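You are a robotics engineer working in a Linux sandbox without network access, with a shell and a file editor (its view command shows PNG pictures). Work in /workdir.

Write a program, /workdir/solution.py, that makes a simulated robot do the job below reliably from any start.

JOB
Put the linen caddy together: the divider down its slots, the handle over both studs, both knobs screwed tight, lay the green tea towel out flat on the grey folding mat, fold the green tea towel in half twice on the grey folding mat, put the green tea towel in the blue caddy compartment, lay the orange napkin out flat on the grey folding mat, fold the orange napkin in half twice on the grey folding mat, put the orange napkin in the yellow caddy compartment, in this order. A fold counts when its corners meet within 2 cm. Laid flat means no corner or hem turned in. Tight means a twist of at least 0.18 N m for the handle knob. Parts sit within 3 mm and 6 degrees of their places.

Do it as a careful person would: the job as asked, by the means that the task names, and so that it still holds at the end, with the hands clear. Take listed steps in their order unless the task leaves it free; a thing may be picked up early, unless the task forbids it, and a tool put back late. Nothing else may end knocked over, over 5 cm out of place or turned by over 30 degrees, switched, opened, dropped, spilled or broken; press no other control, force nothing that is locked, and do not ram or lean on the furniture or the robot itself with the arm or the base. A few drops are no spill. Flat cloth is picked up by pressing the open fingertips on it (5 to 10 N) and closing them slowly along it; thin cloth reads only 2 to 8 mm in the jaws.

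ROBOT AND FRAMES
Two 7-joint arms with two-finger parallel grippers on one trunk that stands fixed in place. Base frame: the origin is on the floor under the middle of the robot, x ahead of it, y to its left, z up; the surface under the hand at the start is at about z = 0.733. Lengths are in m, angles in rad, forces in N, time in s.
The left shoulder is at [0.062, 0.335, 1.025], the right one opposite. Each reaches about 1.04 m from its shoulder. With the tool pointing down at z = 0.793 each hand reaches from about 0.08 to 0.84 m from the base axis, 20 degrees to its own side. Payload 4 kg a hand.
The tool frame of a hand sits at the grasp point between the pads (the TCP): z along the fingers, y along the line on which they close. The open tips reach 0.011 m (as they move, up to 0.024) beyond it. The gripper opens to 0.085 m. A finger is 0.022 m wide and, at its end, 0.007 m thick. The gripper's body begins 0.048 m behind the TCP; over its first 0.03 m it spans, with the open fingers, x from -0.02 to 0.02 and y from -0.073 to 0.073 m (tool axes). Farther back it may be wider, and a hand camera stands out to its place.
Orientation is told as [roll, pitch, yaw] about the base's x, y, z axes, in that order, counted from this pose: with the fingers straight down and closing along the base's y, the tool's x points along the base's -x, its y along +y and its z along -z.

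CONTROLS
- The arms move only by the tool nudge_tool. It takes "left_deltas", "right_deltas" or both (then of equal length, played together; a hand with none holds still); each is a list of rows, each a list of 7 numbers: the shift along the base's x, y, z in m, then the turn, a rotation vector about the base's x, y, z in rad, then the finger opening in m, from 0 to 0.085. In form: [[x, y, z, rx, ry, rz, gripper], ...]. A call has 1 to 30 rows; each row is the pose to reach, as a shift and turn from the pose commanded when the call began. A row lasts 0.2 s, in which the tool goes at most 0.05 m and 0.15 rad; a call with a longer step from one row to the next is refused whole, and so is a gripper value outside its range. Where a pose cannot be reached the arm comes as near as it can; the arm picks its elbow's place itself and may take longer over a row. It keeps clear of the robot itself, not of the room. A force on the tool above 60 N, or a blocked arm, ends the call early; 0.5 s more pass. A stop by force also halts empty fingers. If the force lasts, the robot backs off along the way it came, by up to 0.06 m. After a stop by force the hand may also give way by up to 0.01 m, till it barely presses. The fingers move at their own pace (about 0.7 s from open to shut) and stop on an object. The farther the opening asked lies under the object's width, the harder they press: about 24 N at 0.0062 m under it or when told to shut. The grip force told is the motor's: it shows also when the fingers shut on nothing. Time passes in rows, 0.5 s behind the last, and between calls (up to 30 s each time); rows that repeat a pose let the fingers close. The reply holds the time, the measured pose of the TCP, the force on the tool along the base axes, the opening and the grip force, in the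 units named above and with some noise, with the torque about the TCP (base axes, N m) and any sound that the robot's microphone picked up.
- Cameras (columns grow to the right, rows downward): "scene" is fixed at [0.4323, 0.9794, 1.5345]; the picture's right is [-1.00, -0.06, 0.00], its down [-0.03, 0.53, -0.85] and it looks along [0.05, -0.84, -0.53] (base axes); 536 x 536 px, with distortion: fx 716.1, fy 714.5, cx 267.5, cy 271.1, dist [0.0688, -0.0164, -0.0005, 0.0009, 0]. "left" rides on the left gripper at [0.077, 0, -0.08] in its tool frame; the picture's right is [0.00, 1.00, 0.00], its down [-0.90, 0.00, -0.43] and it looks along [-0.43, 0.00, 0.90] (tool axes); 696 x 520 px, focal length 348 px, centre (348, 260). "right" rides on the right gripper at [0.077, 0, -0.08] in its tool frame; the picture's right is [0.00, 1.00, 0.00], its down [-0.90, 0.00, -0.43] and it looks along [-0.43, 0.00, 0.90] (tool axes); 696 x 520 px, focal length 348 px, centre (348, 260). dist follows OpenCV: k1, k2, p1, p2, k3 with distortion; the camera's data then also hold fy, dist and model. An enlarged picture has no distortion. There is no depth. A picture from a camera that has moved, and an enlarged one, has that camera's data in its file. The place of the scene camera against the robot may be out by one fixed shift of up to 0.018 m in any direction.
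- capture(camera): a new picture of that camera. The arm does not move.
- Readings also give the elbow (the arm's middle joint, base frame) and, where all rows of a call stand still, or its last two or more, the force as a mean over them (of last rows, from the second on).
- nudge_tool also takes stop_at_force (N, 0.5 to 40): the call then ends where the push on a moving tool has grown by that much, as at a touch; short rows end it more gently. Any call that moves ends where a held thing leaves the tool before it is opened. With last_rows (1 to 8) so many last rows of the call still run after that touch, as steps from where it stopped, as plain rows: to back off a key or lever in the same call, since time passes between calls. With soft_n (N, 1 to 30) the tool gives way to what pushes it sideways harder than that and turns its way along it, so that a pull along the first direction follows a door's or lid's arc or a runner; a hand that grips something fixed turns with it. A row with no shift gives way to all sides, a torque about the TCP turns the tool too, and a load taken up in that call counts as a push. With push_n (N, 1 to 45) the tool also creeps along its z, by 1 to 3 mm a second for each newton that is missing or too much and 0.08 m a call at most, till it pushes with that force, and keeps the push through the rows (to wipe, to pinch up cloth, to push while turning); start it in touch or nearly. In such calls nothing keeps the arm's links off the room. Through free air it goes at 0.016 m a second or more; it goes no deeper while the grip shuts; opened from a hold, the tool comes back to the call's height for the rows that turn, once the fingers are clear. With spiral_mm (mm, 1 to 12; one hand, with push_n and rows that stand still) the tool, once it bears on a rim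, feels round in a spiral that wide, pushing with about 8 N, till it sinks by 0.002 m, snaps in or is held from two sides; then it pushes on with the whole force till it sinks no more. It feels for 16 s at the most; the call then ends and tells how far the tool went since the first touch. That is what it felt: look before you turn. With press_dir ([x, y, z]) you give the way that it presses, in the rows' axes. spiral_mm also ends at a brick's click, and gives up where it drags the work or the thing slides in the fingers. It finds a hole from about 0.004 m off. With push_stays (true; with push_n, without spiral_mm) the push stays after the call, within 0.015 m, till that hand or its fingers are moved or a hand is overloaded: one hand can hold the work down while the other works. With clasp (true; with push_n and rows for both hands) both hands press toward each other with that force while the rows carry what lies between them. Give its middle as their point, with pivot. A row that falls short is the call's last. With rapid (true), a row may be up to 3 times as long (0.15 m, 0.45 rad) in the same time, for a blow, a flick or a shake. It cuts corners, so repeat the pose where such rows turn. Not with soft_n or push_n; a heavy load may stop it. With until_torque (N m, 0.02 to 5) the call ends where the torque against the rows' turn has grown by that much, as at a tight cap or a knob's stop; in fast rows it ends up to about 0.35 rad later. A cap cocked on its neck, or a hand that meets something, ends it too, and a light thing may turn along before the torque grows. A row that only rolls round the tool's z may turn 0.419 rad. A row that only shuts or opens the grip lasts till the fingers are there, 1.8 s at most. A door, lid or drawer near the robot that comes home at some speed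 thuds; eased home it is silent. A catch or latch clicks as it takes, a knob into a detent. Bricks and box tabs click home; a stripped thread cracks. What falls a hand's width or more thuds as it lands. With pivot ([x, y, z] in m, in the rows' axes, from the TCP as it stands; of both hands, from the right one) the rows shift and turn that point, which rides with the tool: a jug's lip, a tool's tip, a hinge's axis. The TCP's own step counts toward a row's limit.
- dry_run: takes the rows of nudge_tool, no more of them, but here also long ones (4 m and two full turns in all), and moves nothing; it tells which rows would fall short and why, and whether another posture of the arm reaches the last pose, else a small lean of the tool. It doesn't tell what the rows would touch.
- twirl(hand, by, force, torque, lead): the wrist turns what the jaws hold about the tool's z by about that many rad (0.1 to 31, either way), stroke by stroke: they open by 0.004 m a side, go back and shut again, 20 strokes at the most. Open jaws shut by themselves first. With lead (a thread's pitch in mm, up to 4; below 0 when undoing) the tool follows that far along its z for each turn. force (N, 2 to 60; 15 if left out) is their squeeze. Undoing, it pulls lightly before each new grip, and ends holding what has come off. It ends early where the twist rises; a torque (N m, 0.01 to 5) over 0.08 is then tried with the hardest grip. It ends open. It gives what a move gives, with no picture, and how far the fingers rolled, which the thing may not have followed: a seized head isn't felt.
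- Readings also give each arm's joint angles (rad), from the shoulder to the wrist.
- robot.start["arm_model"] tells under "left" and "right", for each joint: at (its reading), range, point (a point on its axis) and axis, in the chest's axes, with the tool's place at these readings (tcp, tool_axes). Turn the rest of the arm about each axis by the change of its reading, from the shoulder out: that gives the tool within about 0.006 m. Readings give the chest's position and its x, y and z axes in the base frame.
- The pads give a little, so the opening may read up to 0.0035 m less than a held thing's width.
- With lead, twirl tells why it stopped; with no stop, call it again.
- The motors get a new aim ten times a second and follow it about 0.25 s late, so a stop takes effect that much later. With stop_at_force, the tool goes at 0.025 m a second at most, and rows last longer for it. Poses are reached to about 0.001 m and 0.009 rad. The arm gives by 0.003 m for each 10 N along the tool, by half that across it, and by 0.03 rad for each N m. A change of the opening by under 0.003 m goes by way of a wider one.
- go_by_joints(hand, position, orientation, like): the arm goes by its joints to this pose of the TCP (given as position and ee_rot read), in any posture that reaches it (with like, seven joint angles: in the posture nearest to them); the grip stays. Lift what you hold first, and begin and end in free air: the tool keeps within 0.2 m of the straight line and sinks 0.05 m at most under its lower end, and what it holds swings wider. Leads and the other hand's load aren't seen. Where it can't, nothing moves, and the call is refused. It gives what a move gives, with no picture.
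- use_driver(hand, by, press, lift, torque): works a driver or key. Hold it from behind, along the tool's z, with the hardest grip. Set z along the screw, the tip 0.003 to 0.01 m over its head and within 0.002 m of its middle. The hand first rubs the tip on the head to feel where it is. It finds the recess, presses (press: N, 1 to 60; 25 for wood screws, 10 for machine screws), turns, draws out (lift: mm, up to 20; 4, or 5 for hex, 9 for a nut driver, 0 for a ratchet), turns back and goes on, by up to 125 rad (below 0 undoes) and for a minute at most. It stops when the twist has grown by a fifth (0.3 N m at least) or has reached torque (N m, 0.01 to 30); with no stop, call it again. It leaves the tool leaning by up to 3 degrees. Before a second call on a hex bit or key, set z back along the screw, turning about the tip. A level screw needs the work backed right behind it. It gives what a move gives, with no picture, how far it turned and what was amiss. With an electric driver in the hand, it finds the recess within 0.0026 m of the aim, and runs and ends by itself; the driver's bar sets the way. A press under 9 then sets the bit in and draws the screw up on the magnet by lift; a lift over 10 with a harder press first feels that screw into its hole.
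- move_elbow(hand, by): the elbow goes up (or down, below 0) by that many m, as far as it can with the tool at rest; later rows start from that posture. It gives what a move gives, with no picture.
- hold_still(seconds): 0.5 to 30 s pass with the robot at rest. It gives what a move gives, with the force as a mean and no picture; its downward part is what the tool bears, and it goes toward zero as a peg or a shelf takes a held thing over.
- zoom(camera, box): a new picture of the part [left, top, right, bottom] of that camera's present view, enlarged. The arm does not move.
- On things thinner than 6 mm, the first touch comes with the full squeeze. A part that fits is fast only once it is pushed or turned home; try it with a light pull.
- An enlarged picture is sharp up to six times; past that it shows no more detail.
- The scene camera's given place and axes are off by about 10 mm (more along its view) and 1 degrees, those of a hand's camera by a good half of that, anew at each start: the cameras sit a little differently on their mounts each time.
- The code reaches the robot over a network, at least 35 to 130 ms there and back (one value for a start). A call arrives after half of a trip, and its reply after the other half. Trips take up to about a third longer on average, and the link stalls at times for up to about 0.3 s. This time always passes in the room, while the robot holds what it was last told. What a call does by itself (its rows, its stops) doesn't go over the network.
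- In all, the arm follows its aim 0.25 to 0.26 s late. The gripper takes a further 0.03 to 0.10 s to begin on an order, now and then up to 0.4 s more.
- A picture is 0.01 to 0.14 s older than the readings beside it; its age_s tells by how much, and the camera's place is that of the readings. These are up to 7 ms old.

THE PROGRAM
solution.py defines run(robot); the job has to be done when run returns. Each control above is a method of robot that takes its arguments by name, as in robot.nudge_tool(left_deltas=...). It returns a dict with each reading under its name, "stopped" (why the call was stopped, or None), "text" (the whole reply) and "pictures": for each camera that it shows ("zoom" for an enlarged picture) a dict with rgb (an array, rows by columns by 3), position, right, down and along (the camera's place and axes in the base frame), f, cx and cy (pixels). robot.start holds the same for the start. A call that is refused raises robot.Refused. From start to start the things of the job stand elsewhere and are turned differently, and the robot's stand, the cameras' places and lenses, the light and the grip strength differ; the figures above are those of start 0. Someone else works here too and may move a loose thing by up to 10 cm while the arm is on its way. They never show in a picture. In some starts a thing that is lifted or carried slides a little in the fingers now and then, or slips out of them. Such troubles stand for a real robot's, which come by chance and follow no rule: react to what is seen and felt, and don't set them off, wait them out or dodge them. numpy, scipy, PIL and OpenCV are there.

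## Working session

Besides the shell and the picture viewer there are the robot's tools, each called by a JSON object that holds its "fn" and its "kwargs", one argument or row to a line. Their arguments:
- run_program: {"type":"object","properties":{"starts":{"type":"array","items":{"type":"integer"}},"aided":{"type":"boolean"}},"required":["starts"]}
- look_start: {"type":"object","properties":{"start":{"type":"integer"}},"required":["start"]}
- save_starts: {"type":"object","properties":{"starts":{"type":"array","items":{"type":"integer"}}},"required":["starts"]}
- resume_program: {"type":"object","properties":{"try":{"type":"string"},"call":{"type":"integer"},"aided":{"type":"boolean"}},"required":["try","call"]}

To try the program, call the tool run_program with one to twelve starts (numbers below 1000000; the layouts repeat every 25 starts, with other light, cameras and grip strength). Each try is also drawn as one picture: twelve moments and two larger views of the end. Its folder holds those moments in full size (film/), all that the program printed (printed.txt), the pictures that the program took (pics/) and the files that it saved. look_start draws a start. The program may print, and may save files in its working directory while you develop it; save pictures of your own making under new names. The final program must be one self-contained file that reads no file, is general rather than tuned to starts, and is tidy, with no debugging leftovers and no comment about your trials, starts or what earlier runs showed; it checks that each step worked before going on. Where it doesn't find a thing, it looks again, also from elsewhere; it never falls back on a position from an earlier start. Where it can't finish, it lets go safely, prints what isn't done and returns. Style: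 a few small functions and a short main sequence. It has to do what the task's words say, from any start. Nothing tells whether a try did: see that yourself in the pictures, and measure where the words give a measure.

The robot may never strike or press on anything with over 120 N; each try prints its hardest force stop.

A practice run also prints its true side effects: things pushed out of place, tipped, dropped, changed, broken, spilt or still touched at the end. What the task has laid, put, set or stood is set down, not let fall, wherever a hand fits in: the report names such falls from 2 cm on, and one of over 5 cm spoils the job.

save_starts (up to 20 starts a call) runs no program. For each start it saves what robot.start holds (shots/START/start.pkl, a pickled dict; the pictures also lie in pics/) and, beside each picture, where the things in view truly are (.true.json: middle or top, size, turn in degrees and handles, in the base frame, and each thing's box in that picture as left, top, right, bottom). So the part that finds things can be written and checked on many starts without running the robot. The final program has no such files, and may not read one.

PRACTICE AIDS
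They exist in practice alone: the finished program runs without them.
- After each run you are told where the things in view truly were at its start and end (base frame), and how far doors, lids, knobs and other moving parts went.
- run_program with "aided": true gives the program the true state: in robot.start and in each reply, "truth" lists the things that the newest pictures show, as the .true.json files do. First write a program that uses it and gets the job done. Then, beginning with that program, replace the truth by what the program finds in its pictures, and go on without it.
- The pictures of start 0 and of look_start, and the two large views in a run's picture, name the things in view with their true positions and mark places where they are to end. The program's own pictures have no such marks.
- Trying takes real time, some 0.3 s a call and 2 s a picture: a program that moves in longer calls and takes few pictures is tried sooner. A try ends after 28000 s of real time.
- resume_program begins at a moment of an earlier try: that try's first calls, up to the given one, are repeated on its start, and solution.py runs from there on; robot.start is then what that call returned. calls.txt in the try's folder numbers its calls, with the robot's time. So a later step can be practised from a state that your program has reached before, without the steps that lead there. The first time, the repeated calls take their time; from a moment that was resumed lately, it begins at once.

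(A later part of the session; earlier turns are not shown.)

View /workdir/view/a.png

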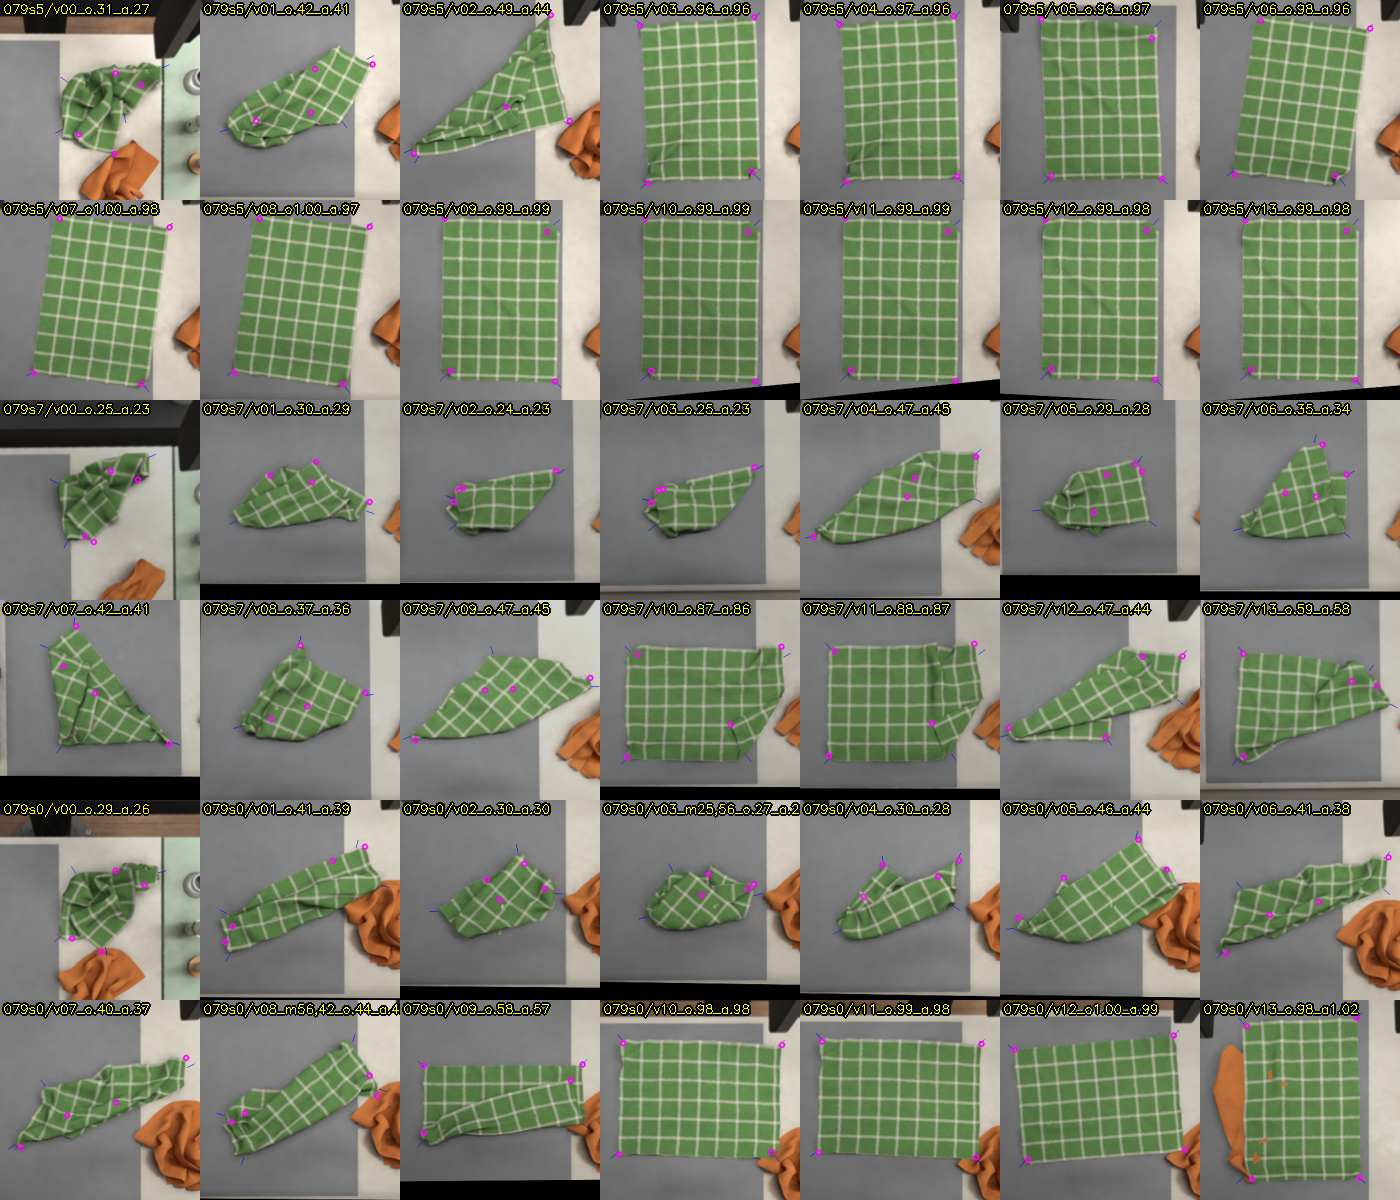

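```bash
cd /workdir && ls src dev && wc -l src/*.py && cat src/a_rig.py
```

```text
dev:
__pycache__
aided_asm.py
an_fold.py
base.py
build.sh
cl.py
fold1.py
hooks.py
last.sh
lg.sh
m_asm.py
m_e.py
m_f.py
m_fold1.py
m_m.py
m_p.py
m_r.py
m_s.py
m_t.py
mont.py
off.py
old_d_cloth.py
old_d_cloth2.py
old_e_fold.py
pipe1.py
probes.sh
recs.py
t_cal.py
t_col.py
t_flat.py
t_geo.py
t_seg.py
util.py

src:
a_rig.py
b_see.py
c_caddy.py
d_cloth.py
e_fold.py
  225 src/a_rig.py
  124 src/b_see.py
  238 src/c_caddy.py
  344 src/d_cloth.py
   56 src/e_fold.py
  987 total
"""Puts the linen caddy together, then lays out, folds and stows the tea towel and the napkin."""
from collections import namedtuple
from itertools import permutations, product

import cv2
import numpy as np
from scipy.ndimage import binary_fill_holes, gaussian_filter1d, maximum_filter1d
from scipy.optimize import least_squares
from scipy.spatial.transform import Rotation

LEFT, RIGHT = HANDS = "left", "right"
OTHER = {LEFT: RIGHT, RIGHT: LEFT}
SIDE = {LEFT: 1, RIGHT: -1}
SHOULDER = {h: np.array([0.06, 0.33 * SIDE[h], 1.025]) for h in HANDS}
CAMERA_OUT = {LEFT: 1.5 * np.pi, RIGHT: 0.5 * np.pi}  # the yaws that turn each camera away from the other hand
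WRIST_NEAREST, WRIST_FARTHEST, WRIST_TO_TCP = 0.27, 0.722, 0.31
FINGERS_DOWN = np.diag([-1.0, 1.0, -1.0])
CAMERA_PLACE, CAMERA_AXES = np.array([0.077, 0, -0.08]), np.array([[0, 1, 0], [-0.9, 0, -0.43], [-0.43, 0, 0.9]])
# Balls (x, y, z, radius in the tool frame) that cover the hand with its cameras.
HULL = np.array([[0.08, 0, -0.085, 0.025], [0.07, 0.03, -0.15, 0.028], [0.07, -0.03, -0.15, 0.028],
                 [-0.05, 0.015, -0.13, 0.032], [-0.05, -0.015, -0.13, 0.032], [0, 0.045, -0.06, 0.025],
                 [0, -0.045, -0.06, 0.025], [0, 0, -0.12, 0.048], [0, 0, -0.22, 0.05], [0, 0, -0.31, 0.06],
                 [0, 0.02, 0.005, 0.014], [0, -0.02, 0.005, 0.014]])
OPEN, TIP = 0.085, 0.023
AHEAD, ASIDE, UP = np.eye(3)
MAT_Z, TRAVEL_Z = 0.733, 0.94


class Failed(Exception):
    """A step that did not work."""


def unit(v):
    return np.asarray(v, float) / (np.linalg.norm(v) + 1e-12)


def heading(v):
    return np.arctan2(v[1], v[0])


def wrapped(angle, period=2 * np.pi):
    return (angle + period / 2) % period - period / 2


def toward(angle):
    return np.array([np.cos(angle), np.sin(angle), 0.0])


def at(point, z=0.0):
    return np.array([point[0], point[1], z])


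def apart(a, b):
    """The level distance between points."""
    return np.linalg.norm(np.asarray(a)[..., :2] - np.asarray(b)[..., :2], axis=-1)


def between(points, low, high):
    return np.all((points > low)[..., :2] & (points < high)[..., :2], axis=-1)


def retry(times, step, *args):
    for left in reversed(range(times)):
        try:
            return step(*args)
        except Failed as trouble:
            if not left:
                raise
            print(f"Trying again: {trouble}.")


# ---------------------------------------------------------------- moving

def pose(point, yaw, lean=(0, 0)):
    """x, y, z, the yaw, and the angles by which the fingers point off the vertical toward x and y."""
    return np.array([*point[:3], yaw, lean[0], lean[1]], float)


def shifted(p, by):
    return np.r_[p[:3] + by, p[3:]]


def level(p, z):
    return shifted(p, UP * (z - p[2]))


def axes_of(p):
    return (Rotation.from_rotvec([p[5], -p[4], 0]) * Rotation.from_rotvec([0, 0, p[3]])).as_matrix() @ FINGERS_DOWN


def hull_of(p):
    return p[:3] + HULL[:, :3] @ axes_of(p).T


def gap(p, q):
    """The room between two hands at these poses."""
    return (np.linalg.norm(hull_of(p)[:, None] - hull_of(q), axis=2) - HULL[:, 3:] - HULL[:, 3]).min()


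def reaches(hand, p):
    return WRIST_NEAREST < np.linalg.norm(p[:3] - WRIST_TO_TCP * axes_of(p)[:, 2] - SHOULDER[hand]) < WRIST_FARTHEST


def reaching(hand, point, yaw, lean=(0, 0), way=None, offset=(0, 0, 0)):
    """The pose that has the point at this offset in the tool frame and leans no more than the arm's reach asks."""
    way = unit((point[:3] - SHOULDER[hand])[:2] if way is None else way[:2])
    for more in [*sorted(np.arange(-1.2, 1.2, 0.02), key=abs), 0]:
        p = pose(point, yaw, np.asarray(lean)[:2] + more * way)
        p = shifted(p, -axes_of(p) @ offset)
        if reaches(hand, p):
            break
    return p


def wrist_yaw(hand, point, yaw, prefer=np.pi, period=np.pi):
    """Of the yaws a period apart, the one that the wrist allows there and that is nearest the preferred one."""
    low = heading(point[:2] - SHOULDER[hand][:2]) + 0.3
    options = np.arange(low + (yaw - low) % period, low + 2 * np.pi - 0.6, period)
    return options[np.argmin(np.abs(options - prefer))] if len(options) else low


class Rig:
    """The robot with its newest readings and its cameras' corrections, moved by absolute poses."""

    def __init__(self, robot):
        self.robot, self.last = robot, robot.start
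        self.grip = dict.fromkeys(HANDS, OPEN)
        self.shut = dict.fromkeys(HANDS, 0.0)
        self.mount = dict.fromkeys(HANDS, np.zeros(6))
        self.gains = dict.fromkeys(HANDS, np.ones(3))

    def call(self, name, **args):
        try:
            self.last = getattr(self.robot, name)(**args)
        except self.robot.Refused as refusal:
            raise Failed(f"the robot refused a move ({refusal})") from refusal
        return self.last

    def read(self, hand, what):
        return np.array(self.last[f"{hand}_{what}"])

    def pose(self, hand):
        point = self.read(hand, "position")
        turn = Rotation.from_euler("xyz", self.read(hand, "ee_rot"))
        fingers = turn.apply(-UP)
        lean = unit(fingers[:2]) * np.arccos(np.clip(-fingers[2], -1, 1))
        yaw = (Rotation.from_rotvec([-lean[1], lean[0], 0]) * turn).as_rotvec()[2]
        about = heading(point - SHOULDER[hand]) + np.pi - SIDE[hand] * self.read(hand, "joint angles")[6]
        return pose(point, yaw + 2 * np.pi * np.round((about - yaw) / (2 * np.pi)), lean)

    def move(self, paths, grip=None, speed=0.22, **options):
        """Takes each hand through its poses, the hands in step. True if nothing stopped it."""
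        paths = {h: np.vstack([self.pose(h), p]) for h, p in paths.items()}
        steps = np.array([np.diff(p, axis=0) for p in paths.values()])
        turns = np.abs(steps[..., 3]) + np.linalg.norm(steps[..., 4:], axis=-1)
        rows = np.maximum(np.linalg.norm(steps[..., :3], axis=-1) / (0.2 * speed), turns / 0.14).max(axis=0)
        knots = np.r_[0, np.cumsum(rows + 1e-6)]
        times = np.linspace(0, knots[-1], int(np.ceil(knots[-1])) + 1)
        paths = {h: np.column_stack([np.interp(times, knots, c) for c in p.T]) for h, p in paths.items()}
        if grip is not None:
            self.grip.update(dict.fromkeys(paths, grip))
        for first in range(0, len(times) - 1, 30):
            deltas = {f"{h}_deltas": [self.row(p[first], q, self.grip[h]) for q in p[first + 1:first + 31]]
                      for h, p in paths.items()}
            if self.call("nudge_tool", **deltas, **options)["stopped"]:
                return False
        return True

    @staticmethod
    def row(start, end, opening):
        turn = Rotation.from_matrix(axes_of(end) @ axes_of(start).T).as_rotvec()
        return [float(v) for v in (*(end - start)[:3], *turn, opening)]

    def go(self, paths, grip=None, speed=0.22):
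        if not self.move(paths, grip, speed):
            raise Failed(f"a move was cut short ({self.last['stopped']})")

    def travel(self, targets, grip=None, clear=TRAVEL_Z):
        """Up to a clear height, across, and down."""
        def over(hand, p):
            return reaching(hand, at(p, max(p[2], clear)), p[3], p[4:])
        self.go({h: [over(h, self.pose(h)), over(h, p), p] for h, p in targets.items()}, grip)

    def settle(self, hand, target):
        for _ in range(3):
            error = self.pose(hand) - target
            if np.linalg.norm(error[:2]) < 0.0006 and np.abs(error[2:] * [8, 1, 1, 1]).max() < 0.008:
                return
            self.go({hand: target})

    def lower(self, hand, z, force, speed=0.025):
        """Straight down till the hand bears on something; the height at which it ends."""
        self.move({hand: level(self.pose(hand), z)}, speed=speed, stop_at_force=force)
        return self.pose(hand)[2]

    def fingers(self, hands, opening):
        self.grip.update(dict.fromkeys(hands, opening))
        self.call("nudge_tool", **{f"{h}_deltas": [[0.0] * 6 + [float(opening)]] for h in hands})

    def width(self, hand):
        return self.read(hand, "opening") - self.shut[hand]

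    def park(self, hand):
        rest = pose([0.36, 0.46, 1.12] if hand == LEFT else [0.4, -0.56, 1.05], self.pose(hand)[3])
        rest[3] = np.clip(rest[3], 0.4, 5.2)
        if apart(self.pose(hand), rest) > 0.02:
            self.travel({hand: rest})

    def ease(self, hand):
        """Takes the arm into its plain posture, the elbow up, where it has most room to move."""
        here, joints = self.pose(hand), self.read(hand, "joint angles")
        like = [-SIDE[hand] * heading(here[:3] - SHOULDER[hand]), 0.4, 0, joints[3], 0, 1.3, joints[6]]
        if abs(joints[2]) > 0.8:
            self.call("go_by_joints", hand=hand, position=here[:3].tolist(), like=[float(q) for q in like],
                      orientation=self.read(hand, "ee_rot").tolist())

    def view(self, hand):
        return View(self.robot.capture(camera=hand)["pictures"][hand], self.mount[hand], self.gains[hand])

    def look(self, hand, point, height, yaw, slant=0.23):
        """A picture from this height over the point; with no slant, from straight above it."""
        yaw = wrist_yaw(hand, point, yaw, period=2 * np.pi)
        offset = CAMERA_PLACE + self.mount[hand][:3] @ CAMERA_AXES + [-slant * height, 0, height]
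        self.travel({hand: reaching(hand, point, yaw, offset=offset)}, OPEN)
        return self.view(hand)
```

```bash
cd /workdir && cat src/b_see.py && cat src/e_fold.py
```

```text
# ---------------------------------------------------------------- seeing

# Hue from and to (a full circle is 180), and the least saturation.
COLOURS = {"red": (-8, 7, 95), "orange": (7, 15, 140), "yellow": (19, 29, 130), "green": (36, 58, 70),
           "mint": (59, 85, 38), "blue": (97, 115, 65)}


def disc(radius):
    return cv2.getStructuringElement(cv2.MORPH_ELLIPSE, (2 * radius + 1,) * 2)


def shrunk(mask, radius):
    return cv2.erode(mask.astype(np.uint8), disc(radius)) > 0


def opened(mask, radius):
    return cv2.morphologyEx(mask.astype(np.uint8), cv2.MORPH_OPEN, disc(radius)) > 0


def closed(mask, radius):
    return cv2.morphologyEx(mask.astype(np.uint8), cv2.MORPH_CLOSE, disc(radius)) > 0


def coloured(rgb, colour):
    low, high, saturation = COLOURS[colour]
    hsv = cv2.cvtColor(rgb, cv2.COLOR_RGB2HSV)
    return ((hsv[..., 0] / 2 - low) % 180 <= high - low) & (hsv[..., 1] * 255 > saturation) & (hsv[..., 2] > 18)


class View:
    """A hand camera's picture, with its colour cast and its place on the mount put right."""

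    def __init__(self, picture, mount, gains):
        self.picture = picture
        self.rgb = cv2.GaussianBlur((picture["rgb"] * gains).astype(np.float32), (0, 0), 0.8)
        self.f, self.centre = picture["f"], np.array([picture["cx"], picture["cy"]]) - 0.5
        self.remount(mount)

    def remount(self, mount):
        axes = np.array([self.picture[k] for k in ("right", "down", "along")])
        self.eye = self.picture["position"] + mount[:3] @ axes
        self.axes = Rotation.from_rotvec(mount[3:]).as_matrix() @ axes
        return self

    def pixels(self, points):
        local = (points - self.eye) @ self.axes.T
        return self.centre + self.f * local[..., :2] / np.maximum(local[..., 2:], 1e-3)

    def rays(self, pixels):
        return np.insert((pixels - self.centre) / self.f, 2, 1, axis=-1) @ self.axes

    def unhidden(self):
        """Where the picture is not taken up by the hand's own fingers."""
        dark = self.rgb.max(axis=2) < 0.45 * np.median(self.rgb.max(axis=2)[:300])
        dark[:300] = False
        labels = cv2.connectedComponents(closed(dark, 4).astype(np.uint8))[1]
        fingers = np.isin(labels, labels[-1][dark[-1]])
        return cv2.dilate(fingers.astype(np.uint8), disc(5)) == 0


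class Plan:
    """A view redrawn from above for the level of its middle: rows run along x, columns along y."""

    def __init__(self, view, middle, half, step=0.001):
        self.step, self.corner = step, middle - [half, half, 0]
        cells = np.moveaxis(np.indices((int(2 * half / step) + 1,) * 2), 0, -1)
        pixels = view.pixels(self.points(cells)).astype(np.float32)
        self.rgb = cv2.remap(view.rgb, pixels, None, cv2.INTER_LINEAR)
        self.seen = cv2.remap(view.unhidden().astype(np.float32), pixels, None, cv2.INTER_LINEAR) > 0.99

    def points(self, cells):
        return self.corner + np.insert(np.asarray(cells) * self.step, 2, 0, axis=-1)

    def cells(self, points):
        cells = np.rint((points - self.corner)[..., :2] / self.step).astype(int)
        return tuple(np.moveaxis(np.clip(cells, 0, len(self.seen) - 1), -1, 0))

    def outlines(self, mask):
        """The outlines of a mask's patches, the largest first."""
        found = cv2.findContours(mask.astype(np.uint8), cv2.RETR_EXTERNAL, cv2.CHAIN_APPROX_NONE)[0]
        return [self.points(c[:, 0, ::-1]) for c in sorted(found, key=cv2.contourArea, reverse=True) if len(c) > 20]


class Box:
    """The smallest rectangle round level points: its middle, length, width and the way along its length."""

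    def __init__(self, points):
        (x, y), size, degrees = cv2.minAreaRect(np.float32(points[:, :2] * 1000))
        self.middle = np.array([x / 1000, y / 1000, points[0, 2]])
        self.width, self.length = np.sort(size) / 1000
        self.along = toward(np.radians(degrees + 90 * (size[1] > size[0])))


def spot(view, near, radius, within, by_colour=False):
    """The middle of the round spot near a point that stands out most from an even surround, or None."""
    step = radius / 10
    plan = Plan(view, near, within + 2 * radius, step)
    shade = np.log(plan.rgb + 15)
    shade -= 0.9 * by_colour * shade.mean(axis=2, keepdims=True)
    reach = np.hypot(*np.indices((41, 41)) - 20)
    core, ring = (np.float32(k / k.sum()) for k in (reach <= 10, (reach > 14) & (reach <= 19)))
    inside, around = cv2.filter2D(shade, -1, core), cv2.filter2D(shade, -1, ring)
    uneven = np.sqrt(np.abs(cv2.filter2D(shade ** 2, -1, ring) - around ** 2).sum(axis=2))
    score = (np.linalg.norm(inside - around, axis=2) - 2 * uneven)[20:-20, 20:-20]
    row, column = np.unravel_index(score.argmax(), score.shape)
    window = np.s_[row:row + 41, column:column + 41]
    if score.max() < 0.05 or not plan.seen[window].all():
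        return None
    contrast = (shade[window] - around[row + 20, column + 20]) @ (inside - around)[row + 20, column + 20]
    outlines = plan.outlines((contrast > 0.55 * np.median(contrast[core > 0])) & (reach < 16))
    spot.score = score.max()  # DEV
    return Box(outlines[0]).middle + [row * step, column * step, 0] if outlines else None


def fit_mount(views, sightings, marks):
    """The shift and turn of a camera on its mount that make its sightings (view, mark, pixel) of marks agree."""
    def misses(guess):
        places = np.c_[guess[6:].reshape(-1, 2), marks[:, 2]]
        seen = [views[v].remount(guess[:6]).pixels(places[m]) - pixel for v, m, pixel in sightings]
        return np.r_[np.ravel(seen), guess[:3] / 0.02, guess[3:6] / 0.04]
    fit = least_squares(misses, np.r_[np.zeros(6), marks[:, :2].ravel()], loss="soft_l1", f_scale=0.5, x_scale=0.001)
    return fit.x[:6], np.percentile(np.abs(fit.fun), 80)


# ---------------------------------------------------------------- folding and stowing

VAR = dict(open1=0.05, open2=0.05, inset=0.013, force=8, high=False, stow_in=0.035, stow_up=0.0)  # DEV
TRAILING = np.array([-0.45, 0])  # the fingers' lean when they draw a cloth away from the robot


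def ridge_grips(mat, shape, inset):
    """The stances, with their cost, at the two ends of the line across the cloth's middle."""
    near_l, near_r, far_r, far_l = (corner.point for corner in shape.quad())
    across = unit(near_l + far_l - near_r - far_r)
    ends = {LEFT: (near_l + far_l) / 2 - 0.016 * across, RIGHT: (near_r + far_r) / 2 + inset * across}
    for cost, poses in together({h: stances(h, mat, ends[h], np.cross(across, UP)) for h in HANDS}):
        yield cost + abs(poses[RIGHT][5]) + 0.05 * sum(abs(poses[h][3] - CAMERA_OUT[h]) for h in HANDS), poses


def fold(rig, mat, shape, opening, inset):
    """Lifts the cloth by its middle line and draws the hanging halves over the table's edge, which closes them up."""
    def hands(way):
        return {h: [tips_at(h, [edge + ahead, tips_of(poses[h])[1]], up, poses[h][3] - wrapped(poses[h][3], np.pi / 2),
                            TRAILING + [0, poses[h][5]]) for ahead, up in way] for h in HANDS}
    poses, drop, edge = cheapest(ridge_grips(mat, shape, inset)), shape.sides()[1::2].mean() / 2, mat.low[0] - 0.02
    rig.park(RIGHT)
    for hand in HANDS:
        touch_down(rig, hand, poses[hand], opening)
    gather(rig, dict.fromkeys(HANDS, np.zeros(3)), opening, VAR['force'])
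    rig.go({hand: shifted(poses[hand], 0.06 * UP) for hand in HANDS}, speed=0.1)
    rig.go(hands([(shape.middle[0] - edge, drop + 0.01), (0.03, drop - 0.012)]), speed=0.15)
    rig.go(hands([(-0.05, drop - 0.042), (-0.02, drop - 0.07)]), speed=0.06)
    rig.go(hands([(0.06, 0.05), (drop, 0.03), (drop + 0.14, 0.018)]), speed=0.12)
    let_go(rig, HANDS)
    return at([edge + 0.14 + drop / 2, shape.middle[1]], MAT_Z)


def find_floor(rig, cloth):
    floor = search(rig, f"{cloth.floor} compartment", lambda view: floor_in(view, cloth.floor))
    return floor_in(rig.look(RIGHT, floor.middle, 0.38, 0.5 * np.pi, 0.1), cloth.floor) or floor


def stow(rig, mat, shape, floor):
    """Takes the packet by its spine and draws it over the caddy's rim, so that it settles flat in its compartment."""
    _, near, far, _ = (corner.point for corner in shape.quad())
    inward = np.cross(UP, unit(far - near))
    options = stances(RIGHT, mat, (near + far) / 2 + inward * VAR['stow_in'], inward, 0, 0.08)
    pinch(rig, RIGHT, cheapest((cost + abs(p[3] - np.pi), p) for cost, p in options), inward, VAR['stow_in'] + 0.015)
    end = floor.middle + [0.01 * np.sign(floor.middle[0] - mat.middle[0]), VAR['stow_in'] - 0.085, 0]
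    way = ((0.24, 0.06), (0.2, 0.08), (0.12, 0.07), (0.05, 0.045), (0, 0.016))
    rig.go({RIGHT: [tips_at(RIGHT, end + ASIDE * back, up + VAR['stow_up'] * (back > 0.1), np.pi) for back, up in way]}, speed=0.1)
    rig.fingers([RIGHT], 0.03)
    rig.go({RIGHT: shifted(rig.pose(RIGHT), 0.1 * UP)})


def take_out(rig, mat, cloth, floor):
    pinch(rig, RIGHT, tips_at(RIGHT, floor.middle + [0.01 * np.sign(floor.middle[0] - mat.middle[0]), 0.04, 0], 0, np.pi), ASIDE, 0.036)
    return trail(rig, mat, cloth, RIGHT)
```

```bash
cd /workdir && cat src/d_cloth.py
```

```text
# ---------------------------------------------------------------- seeing cloth

Cloth = namedtuple("Cloth", "name colour width length floor")
TOWEL = Cloth("green tea towel", "green", 0.29, 0.41, "blue")
NAPKIN = Cloth("orange napkin", "orange", 0.31, 0.31, "yellow")
# Its place on the outline, where its hems would meet, where the cloth really ends, the way inward, and its angle.
Corner = namedtuple("Corner", "index point tip inward angle")


class Shape:
    """A cloth's outline on the table, in even steps, counter-clockwise."""
    STEP = 0.002

    def __init__(self, outline):
        area = cv2.contourArea(np.float32(outline[:, :2]), oriented=True)
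        outline = gaussian_filter1d(outline[::1 if area > 0 else -1], 1.5, axis=0, mode="wrap")
        run = np.r_[0, np.cumsum(apart(outline[1:], outline[:-1]))]
        self.outline = np.column_stack([np.interp(np.arange(0, run[-1], self.STEP), run, c) for c in outline.T])
        self.area, self.middle = abs(area), self.outline.mean(axis=0)

    def stretch(self, index, start, end):
        steps = np.rint(np.linspace(start, end, 50) / self.STEP).astype(int)
        return self.outline.take(index + steps, axis=0, mode="wrap")

    def run(self, start, end):
        return (end - start) % len(self.outline) * self.STEP

    def corner(self, index, after=0.09, before=0.09):
        hems = [self.stretch(index, 0.03, max(after, 0.04)), self.stretch(index, -0.03, -max(before, 0.04))]
        (a, b), (u, v) = [h.mean(axis=0) for h in hems], [unit(np.polyfit(range(len(h)), h, 1)[0]) for h in hems]
        angle = (heading(v) - heading(u) + 0.5) % (2 * np.pi) - 0.5
        point = a + u * np.cross(b - a, v)[2] / np.sin(angle) if 1 < angle < 2.2 else self.outline[index]
        inward, near = toward(heading(u) + angle / 2), self.stretch(index, -0.05, 0.05)
        aside = np.abs(np.cross(near - point, inward)[:, 2])
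        depth = ((near - point) @ inward)[aside < aside.min() + 0.008].min()
        return Corner(index, point, point + inward * depth, inward, angle)

    def corners(self):
        """All places where the outline turns sharply outward."""
        chords = (np.roll(self.outline, -40, axis=0) - np.roll(self.outline, -10, axis=0)) @ [1, 1j, 0]
        turn = gaussian_filter1d((np.angle(chords / np.roll(chords, 50)) + 2.2) % (2 * np.pi) - 2.2, 5, mode="wrap")
        return [self.corner(i) for i in np.flatnonzero((turn == maximum_filter1d(turn, 41, mode="wrap")) & (turn > 0.9))]

    def quad(self):
        """The near left, near right, far right and far left corners of the four-sided figure that fits."""
        turn = wrapped(heading(Box(self.outline).along), np.pi / 2)
        ends = [np.argmax(gaussian_filter1d(self.outline @ toward(turn + eighth * np.pi / 4), 10, mode="wrap"))
                for eighth in (3, 5, 7, 1)]
        return [self.corner(end, self.run(end, ends[i - 3]) - 0.03, self.run(ends[i - 1], end) - 0.03)
                for i, end in enumerate(ends)]

    def sides(self):
        """The lengths of that figure's near, right, far and left sides."""
        points = np.array([corner.point for corner in self.quad()])
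        return apart(points, np.roll(points, -1, axis=0))

    def stray(self):
        """How far the outline strays from that figure."""
        figure = np.float32([corner.point[:2] * 1000 for corner in self.quad()])
        return max(abs(cv2.pointPolygonTest(figure, tuple(p), True)) for p in self.outline[:, :2] * 1000) / 1000


def cloth_in(plan, cloth, mat, low, high):
    """The shape of the cloth between two corners of the table, or None. On the mat, its pale stripes count in."""
    points = plan.points(np.moveaxis(np.indices(plan.seen.shape), 0, -1))
    dyed = opened(coloured(plan.rgb, cloth.colour) & between(points, low, high) & plan.seen, 1)
    pale = plan.rgb[..., :2].max(axis=2) > np.minimum(1.09 * plan.rgb[..., 2], 175)
    pale &= between(points, mat.low + 0.005, mat.high - 0.005)
    mask = closed(dyed | shrunk(pale, 2) & ~shrunk(~dyed, 12), 5)
    for outline in plan.outlines(mask)[:1]:
        shape = Shape(outline)
        shape.whole = np.sum(~shrunk(plan.seen, 3)[plan.cells(outline)]) < 5
        shape.plan, shape.mask = plan, mask
        if shape.area > 0.004:
            return shape
    return None


def find_cloth(rig, mat, cloth, near):
    """The cloth's shape, if possible from a view that shows all of it."""
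    shape, low, high = None, mat.low - [0.05, 0.01, 0], mat.high + [0.03, 0.35, 0]
    rig.park(LEFT)
    for yaw, height in ((np.pi, 0.5), (np.pi, 0.58), (0.5 * np.pi, 0.55), (1.5 * np.pi, 0.55)):
        plan = Plan(rig.look(RIGHT, at(near, MAT_Z), height, yaw, 0.33), (low + high) / 2 + 0.003 * UP, 0.41, 0.0015)
        shape = cloth_in(plan, cloth, mat, low, high) or shape
        if shape and shape.whole:
            break
        near = shape.middle if shape else mat.middle + 0.1 * ASIDE
    if shape is None:
        raise Failed(f"the {cloth.name} is nowhere to be seen")
    return shape


# ---------------------------------------------------------------- handling cloth

INSIDE, OUTSIDE, TILT = 0.03, 0.012, 0.05  # how the fingertips stand astride an edge that they pinch


def room(mat, p):
    """How far a hand at this pose is from the wall behind the mat and from the caddy beside it."""
    balls = hull_of(p)
    handle = np.maximum((balls - at([mat.middle[0] + 0.01, mat.low[1] - 0.02], 0.875)), [-1, 0, 0])
    rim = np.maximum(balls - at([0, mat.low[1] - 0.015], 0.777), 0)[:, 1:]
    free = [mat.high[0] + 0.035 - balls[:, 0], np.linalg.norm(handle, axis=1) - 0.022, np.linalg.norm(rim, axis=1)]
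    return (np.min(free, axis=0) - HULL[:, 3]).min()


def tips_of(p):
    return p[:3] + axes_of(p)[:, 2] * TIP


def tips_at(hand, point, height, yaw, lean=(0, 0)):
    """The pose with the fingertips at this height over a point of the mat."""
    return reaching(hand, at(point, MAT_Z + height), yaw, lean, offset=(0, 0, TIP))


def stances(hand, mat, point, inward, turn=0.0, tilt=0.0):
    """Poses with the fingertips on a point and closing this way, that leave the wrist this turn; each with its cost."""
    low = heading(point - SHOULDER[hand]) + 0.3
    for lean, yaw in product(np.arange(-0.7, 0.71, 0.05), heading(inward) + np.pi * np.arange(-1.5, 3)):
        if low < min(yaw, yaw + turn) and max(yaw, yaw + turn) < low + 5.68:
            p = pose(at(point, MAT_Z), yaw, inward * tilt + np.cross(UP, inward) * lean)
            p = shifted(p, -axes_of(p)[:, 2] * TIP)
            if reaches(hand, p) and room(mat, p) > 0.005:
                yield abs(lean) + 10 * max(0.025 - room(mat, p), 0), p


def hold_of(corner):
    """Where the inner fingertip goes to pinch a corner."""
    short = (corner.tip - corner.point) @ corner.inward
    return corner.tip + corner.inward * np.clip(INSIDE - short, 0.018, INSIDE)


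def together(options):
    """The pairs of the hands' stances that leave room for each other, each with its cost."""
    for (a, left), (b, right) in product(options[LEFT], options[RIGHT]):
        if gap(left, right) > 0.005:
            yield a + b, {LEFT: left, RIGHT: right}


def cheapest(options):
    best = min(options, key=lambda option: option[0], default=None)
    if best is None:
        raise Failed("the cloth lies where the hands cannot get at it")
    return best[1]


def touch_down(rig, hand, stance, opening):
    back = -axes_of(stance)[:, 2]
    rig.travel({hand: shifted(stance, 0.06 * back)}, opening, clear=0.9)
    rig.move({hand: shifted(stance, 0.018 * UP)}, speed=0.1)
    if apart(rig.pose(hand), stance) > 0.01 or rig.move({hand: shifted(stance, -0.02 * UP)}, stop_at_force=3):
        raise Failed("the arm does not get to the cloth")


def gather(rig, slides, opening, force):
    """Presses the fingertips on the cloth and closes them slowly, while each hand slides by that much."""
    parts = np.r_[0, 0, np.linspace(0, 1, round(opening / 0.007) + 1)]
    rig.call("nudge_tool", push_n=force, **{
        f"{hand}_deltas": [np.r_[slide * part, 0, 0, 0, opening * (1 - part)].tolist() for part in parts]
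        for hand, slide in slides.items()})
    rig.grip.update(dict.fromkeys(slides, 0.0))
    if not all(holds(rig, hand) for hand in slides):
        raise Failed("the pinch took no cloth")


def holds(rig, hand):
    return rig.grip[hand] == 0 and 0.0004 < rig.width(hand) < 0.02


def pinch(rig, hand, stance, inward, opening=INSIDE + OUTSIDE):
    """Presses the inner fingertip on the cloth, and draws the other up to it along the table."""
    across = axes_of(stance)[:, 1]
    slide = across * np.sign(across @ inward) * opening / 2
    touch_down(rig, hand, shifted(stance, -slide), opening)
    gather(rig, {hand: slide}, opening, 6)


def pinch_both(rig, corners, poses):
    """The nearer hand goes first, since the other arm has to reach over it."""
    for hand in sorted(HANDS, key=lambda h: poses[h][0] + 0.05 * SIDE[h]):
        if hand == LEFT and rig.grip[RIGHT]:
            rig.park(RIGHT)
        pinch(rig, hand, poses[hand], corners[hand].inward)


def holding(hand, point, height, yaw, hem, turn, most):
    """The pose, turned off the yaw of a hanging cloth, that holds a corner with no slack in the hem running that way."""
    lean = min(np.arccos(min(np.sqrt(0.5) / np.cos(turn), 1)), most)
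    return tips_at(hand, point, height, yaw + turn, toward(heading(hem) + turn) * lean)


def let_go(rig, hands):
    rig.fingers(hands, 0.045)
    rig.go({hand: shifted(rig.pose(hand), -0.06 * axes_of(rig.pose(hand))[:, 2]) for hand in hands})


def smooth(rig, mat, corner):
    """Strokes a curled tip outward, just clear of the cloth, and presses it down."""
    start = corner.tip + corner.inward * 0.045
    hand, stance = cheapest((cost + 0.2 * (h == LEFT), (h, p)) for h in HANDS
                            for cost, p in stances(h, mat, corner.point, corner.inward))
    rig.park(OTHER[hand])
    touch_down(rig, hand, shifted(stance, start - corner.point), 0)
    here, stroke = rig.pose(hand), corner.point + corner.inward * 0.008 - start
    rig.go({hand: [shifted(here, 0.005 * UP), shifted(here, stroke + 0.005 * UP)]}, speed=0.04)
    rig.lower(hand, MAT_Z, 3)
    rig.go({hand: shifted(rig.pose(hand), 0.05 * UP)})


def slide(rig, mat, shape, goal, turn):
    """Presses the open fingers on a folded cloth, slides it to a goal and turns it square, by about that much."""
    box = Box(shape.outline)
    turn -= wrapped(heading(box.along), np.pi / 2)
    stance = cheapest((cost + 0.01 * abs(p[3] + turn / 2 - np.pi), p)
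                      for cost, p in stances(RIGHT, mat, box.middle, box.along, turn))
    touch_down(rig, RIGHT, stance, OPEN)
    rig.move({RIGHT: rig.pose(RIGHT) + np.r_[at(goal - box.middle), turn, 0, 0]}, speed=0.08, push_n=3)
    rig.go({RIGHT: shifted(rig.pose(RIGHT), 0.05 * UP)})
    return goal


# ---------------------------------------------------------------- laying a cloth out flat

SLANT = unit([0.45, -0.89, 0])  # the line along which a cloth is drawn out, clear of the caddy and the other cloth


def near_left(mat, cloth):
    """Where a cloth that is laid out has its near left corner."""
    return at([max(mat.low[0] + 0.025, min(0.39, mat.high[0] - 0.06 - cloth.length)), mat.high[1] - 0.025])


def trail(rig, mat, cloth, hand):
    """Lets the cloth hang from one hand and trails it onto the mat, so that corners come free."""
    drop, end, here = np.hypot(cloth.width, cloth.length), near_left(mat, TOWEL) + [0.29, -0.28, 0], rig.pose(hand)
    rig.go({hand: [tips_at(hand, here, 0.7 * drop, here[3]), tips_at(hand, end - SLANT * (drop + 0.07), drop, 3.6)]})
    rig.go({hand: [tips_at(hand, end - SLANT * back, up, 3.6) for back, up in ((0.25, 0.25), (0.03, 0.08), (0, 0.015))]})
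    let_go(rig, [hand])
    return end - SLANT * drop * 0.4


def set_down(rig, mat, cloth):
    """After a mishap: frees the hands, and brings a cloth that is still in the air back onto the mat."""
    bearers = [hand for hand in HANDS if holds(rig, hand) and tips_of(rig.pose(hand))[2] > MAT_Z + 0.03]
    let_go(rig, [hand for hand in HANDS if hand not in bearers[-1:]])
    for hand in bearers[-1:]:
        rig.park(OTHER[hand])
        trail(rig, mat, cloth, hand)


def draw_out(rig, mat, cloth, shape):
    """Trails the cloth onto the mat by a pinch of its top layer."""
    depth = cv2.distanceTransform(np.uint8(binary_fill_holes(shape.mask)), cv2.DIST_L2, 5) * shape.plan.step
    points = shape.plan.points(np.argwhere(depth > min(0.025, 0.8 * depth.max())))
    point = points[np.argmin(apart(points, mat.middle - 0.1 * AHEAD + np.random.normal(0, 0.05, 3)))]
    across = np.cross(UP, unit(at(point - SHOULDER[RIGHT])))
    pinch(rig, RIGHT, cheapest(stances(RIGHT, mat, point + across * 0.02, across)), across, 0.04)
    return trail(rig, mat, cloth, RIGHT)


def doubt(shape, cloth, a, b):
    """How unlike the two ends of one hem these corners look."""
    run, chord = shape.run(a.index, b.index), apart(a.tip, b.tip)
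    length = min(abs(run - cloth.width), abs(run - cloth.length) + 0.1 * shape.area / (cloth.width * cloth.length))
    return length / 0.04 + (run - chord) / 0.05 + (abs(a.angle - np.pi / 2) + abs(b.angle - np.pi / 2)) / 0.5


def hem_grips(mat, cloth, shape):
    """The ways to take the likelier hems: cost, then the hands' corners, stances and turns to hold the hem across."""
    pairs = [(a, b) for a, b in permutations(shape.corners(), 2) if apart(a.tip, b.tip) > 0.19]
    for pair in [pair for pair in pairs if doubt(shape, cloth, *pair) < 4.5]:
        for same_side_up, (a, b) in enumerate((pair, pair[::-1])):
            swing = wrapped(np.pi / 2 - heading(a.tip - b.tip))
            corners = {LEFT: a, RIGHT: b}
            turns = {h: swing + wrapped(-heading(c.inward) - swing, np.pi) for h, c in corners.items()}
            if abs(swing + heading(a.tip + b.tip)) < 1.85:
                for cost, poses in together({h: stances(h, mat, hold_of(c), c.inward, turns[h] + SIDE[h] * np.pi / 4, TILT)
                                             for h, c in corners.items()}):
                    yield doubt(shape, cloth, *pair) + cost + same_side_up + 0.3 * abs(swing), (corners, poses, turns)


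def pull_taut(rig, longest, share=0.5):
    """Draws the hands apart, the left by this share, till the cloth is taut; how far apart the fingertips end."""
    left, right = rig.pose(LEFT), rig.pose(RIGHT)
    more = unit(tips_of(left) - tips_of(right)) * (longest - apart(tips_of(left), tips_of(right)))
    paths = {LEFT: shifted(left, more * share), RIGHT: shifted(right, more * (share - 1))}
    if rig.move(paths, speed=0.015 * share, stop_at_force=1.2):
        raise Failed("the cloth does not come taut between the hands")
    return apart(*(tips_of(rig.pose(hand)) for hand in HANDS))


def lay_by_hem(rig, mat, cloth, corners, poses, turns):
    """Lets the cloth hang from both hands, stretches it and lays it down away from the robot."""
    def hands(span, way):
        wide = min(span, 0.385)
        right = np.maximum(near_left(mat, cloth) - ASIDE * (0.015 + wide), [0, mat.low[1] + 0.08, 0])
        places = {LEFT: right + ASIDE * wide, RIGHT: right + AHEAD * np.sqrt(span ** 2 - wide ** 2)}
        return {h: [holding(h, places[h] + AHEAD * ahead, up, poses[h][3] + turns[h], -SIDE[h] * ASIDE, SIDE[h] * turn,
                            4 * up) for ahead, up, turn in way] for h in HANDS}
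    pinch_both(rig, corners, poses)
    rig.go({hand: tips_at(hand, poses[hand], 0.2, poses[hand][3], poses[hand][4:]) for hand in HANDS})
    rig.go(hands(max(0.2, apart(*poses.values()) - 0.01), [(0.0, cloth.length + 0.04, 0)]))
    span = pull_taut(rig, np.hypot(cloth.width, cloth.length) + 0.03, 1) - 0.006
    drop = min(cloth.length, cloth.width * cloth.length / (span + 0.035))
    rig.go(hands(span, [(-0.09, drop + 0.01, 0)]), speed=0.1)
    last = [(drop - 0.06, 0.032, np.pi / 4)] if VAR['high'] else [(drop - 0.06, 0.026, np.pi / 4), (drop - 0.02, 0.008, np.pi / 4)]
    rig.go(hands(span, [(0.06, drop - 0.08, 0.1), (drop - 0.17, 0.13, 0.4), (drop - 0.12, 0.08, 0.65), *last]), speed=0.15)
    let_go(rig, HANDS)
    return near_left(mat, cloth) + [drop / 2, -span / 2, 0]


def spread_out(mat, cloth, shape):
    """Whether the cloth lies square in its place, open but for its tips."""
    goal = near_left(mat, cloth) + np.array([[0, 0, 0], [0, -1, 0], [1, -1, 0], [1, 0, 0]]) * [cloth.length, cloth.width, 0]
    points = np.array([corner.point for corner in shape.quad()])
    return (shape.area > 0.93 * cloth.width * cloth.length and apart(points, goal).max() < 0.05
            and np.all((points > mat.low)[:, :2] & (points < mat.high)[:, :2]))


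def lay_flat(rig, mat, cloth, near):
    """Each laying frees the corners that hang lowest, and the next one takes the cloth by these."""
    shares, strokes = [], 0
    for _ in range(20):
        shape = find_cloth(rig, mat, cloth, near)
        near, share = shape.middle, shape.area / (cloth.width * cloth.length)
        curled = [corner for corner in shape.quad() if (corner.tip - corner.point) @ corner.inward > 0.01]
        if spread_out(mat, cloth, shape) and not curled and share > 0.965 and shape.stray() < 0.012:
            return shape
        try:
            strokes = strokes + 1 if share > 0.9 and curled and strokes < 2 else 0
            if strokes:
                for corner in curled:
                    smooth(rig, mat, corner)
                continue
            stuck = len(shares) > 1 and max(share, shares[-1]) < min(shares[-2] + 0.03, 0.85)
            ways = list(hem_grips(mat, cloth, shape)) if share > 0.3 and near[1] < mat.high[1] and not stuck else []
            shares = [*shares, share] if ways else []
            near = lay_by_hem(rig, mat, cloth, *cheapest(ways)) if ways else draw_out(rig, mat, cloth, shape)
        except Failed as trouble:
            print(f"Trying again: {trouble}.")
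            retry(3, set_down, rig, mat, cloth)
    raise Failed(f"the {cloth.name} does not come to lie flat")
```

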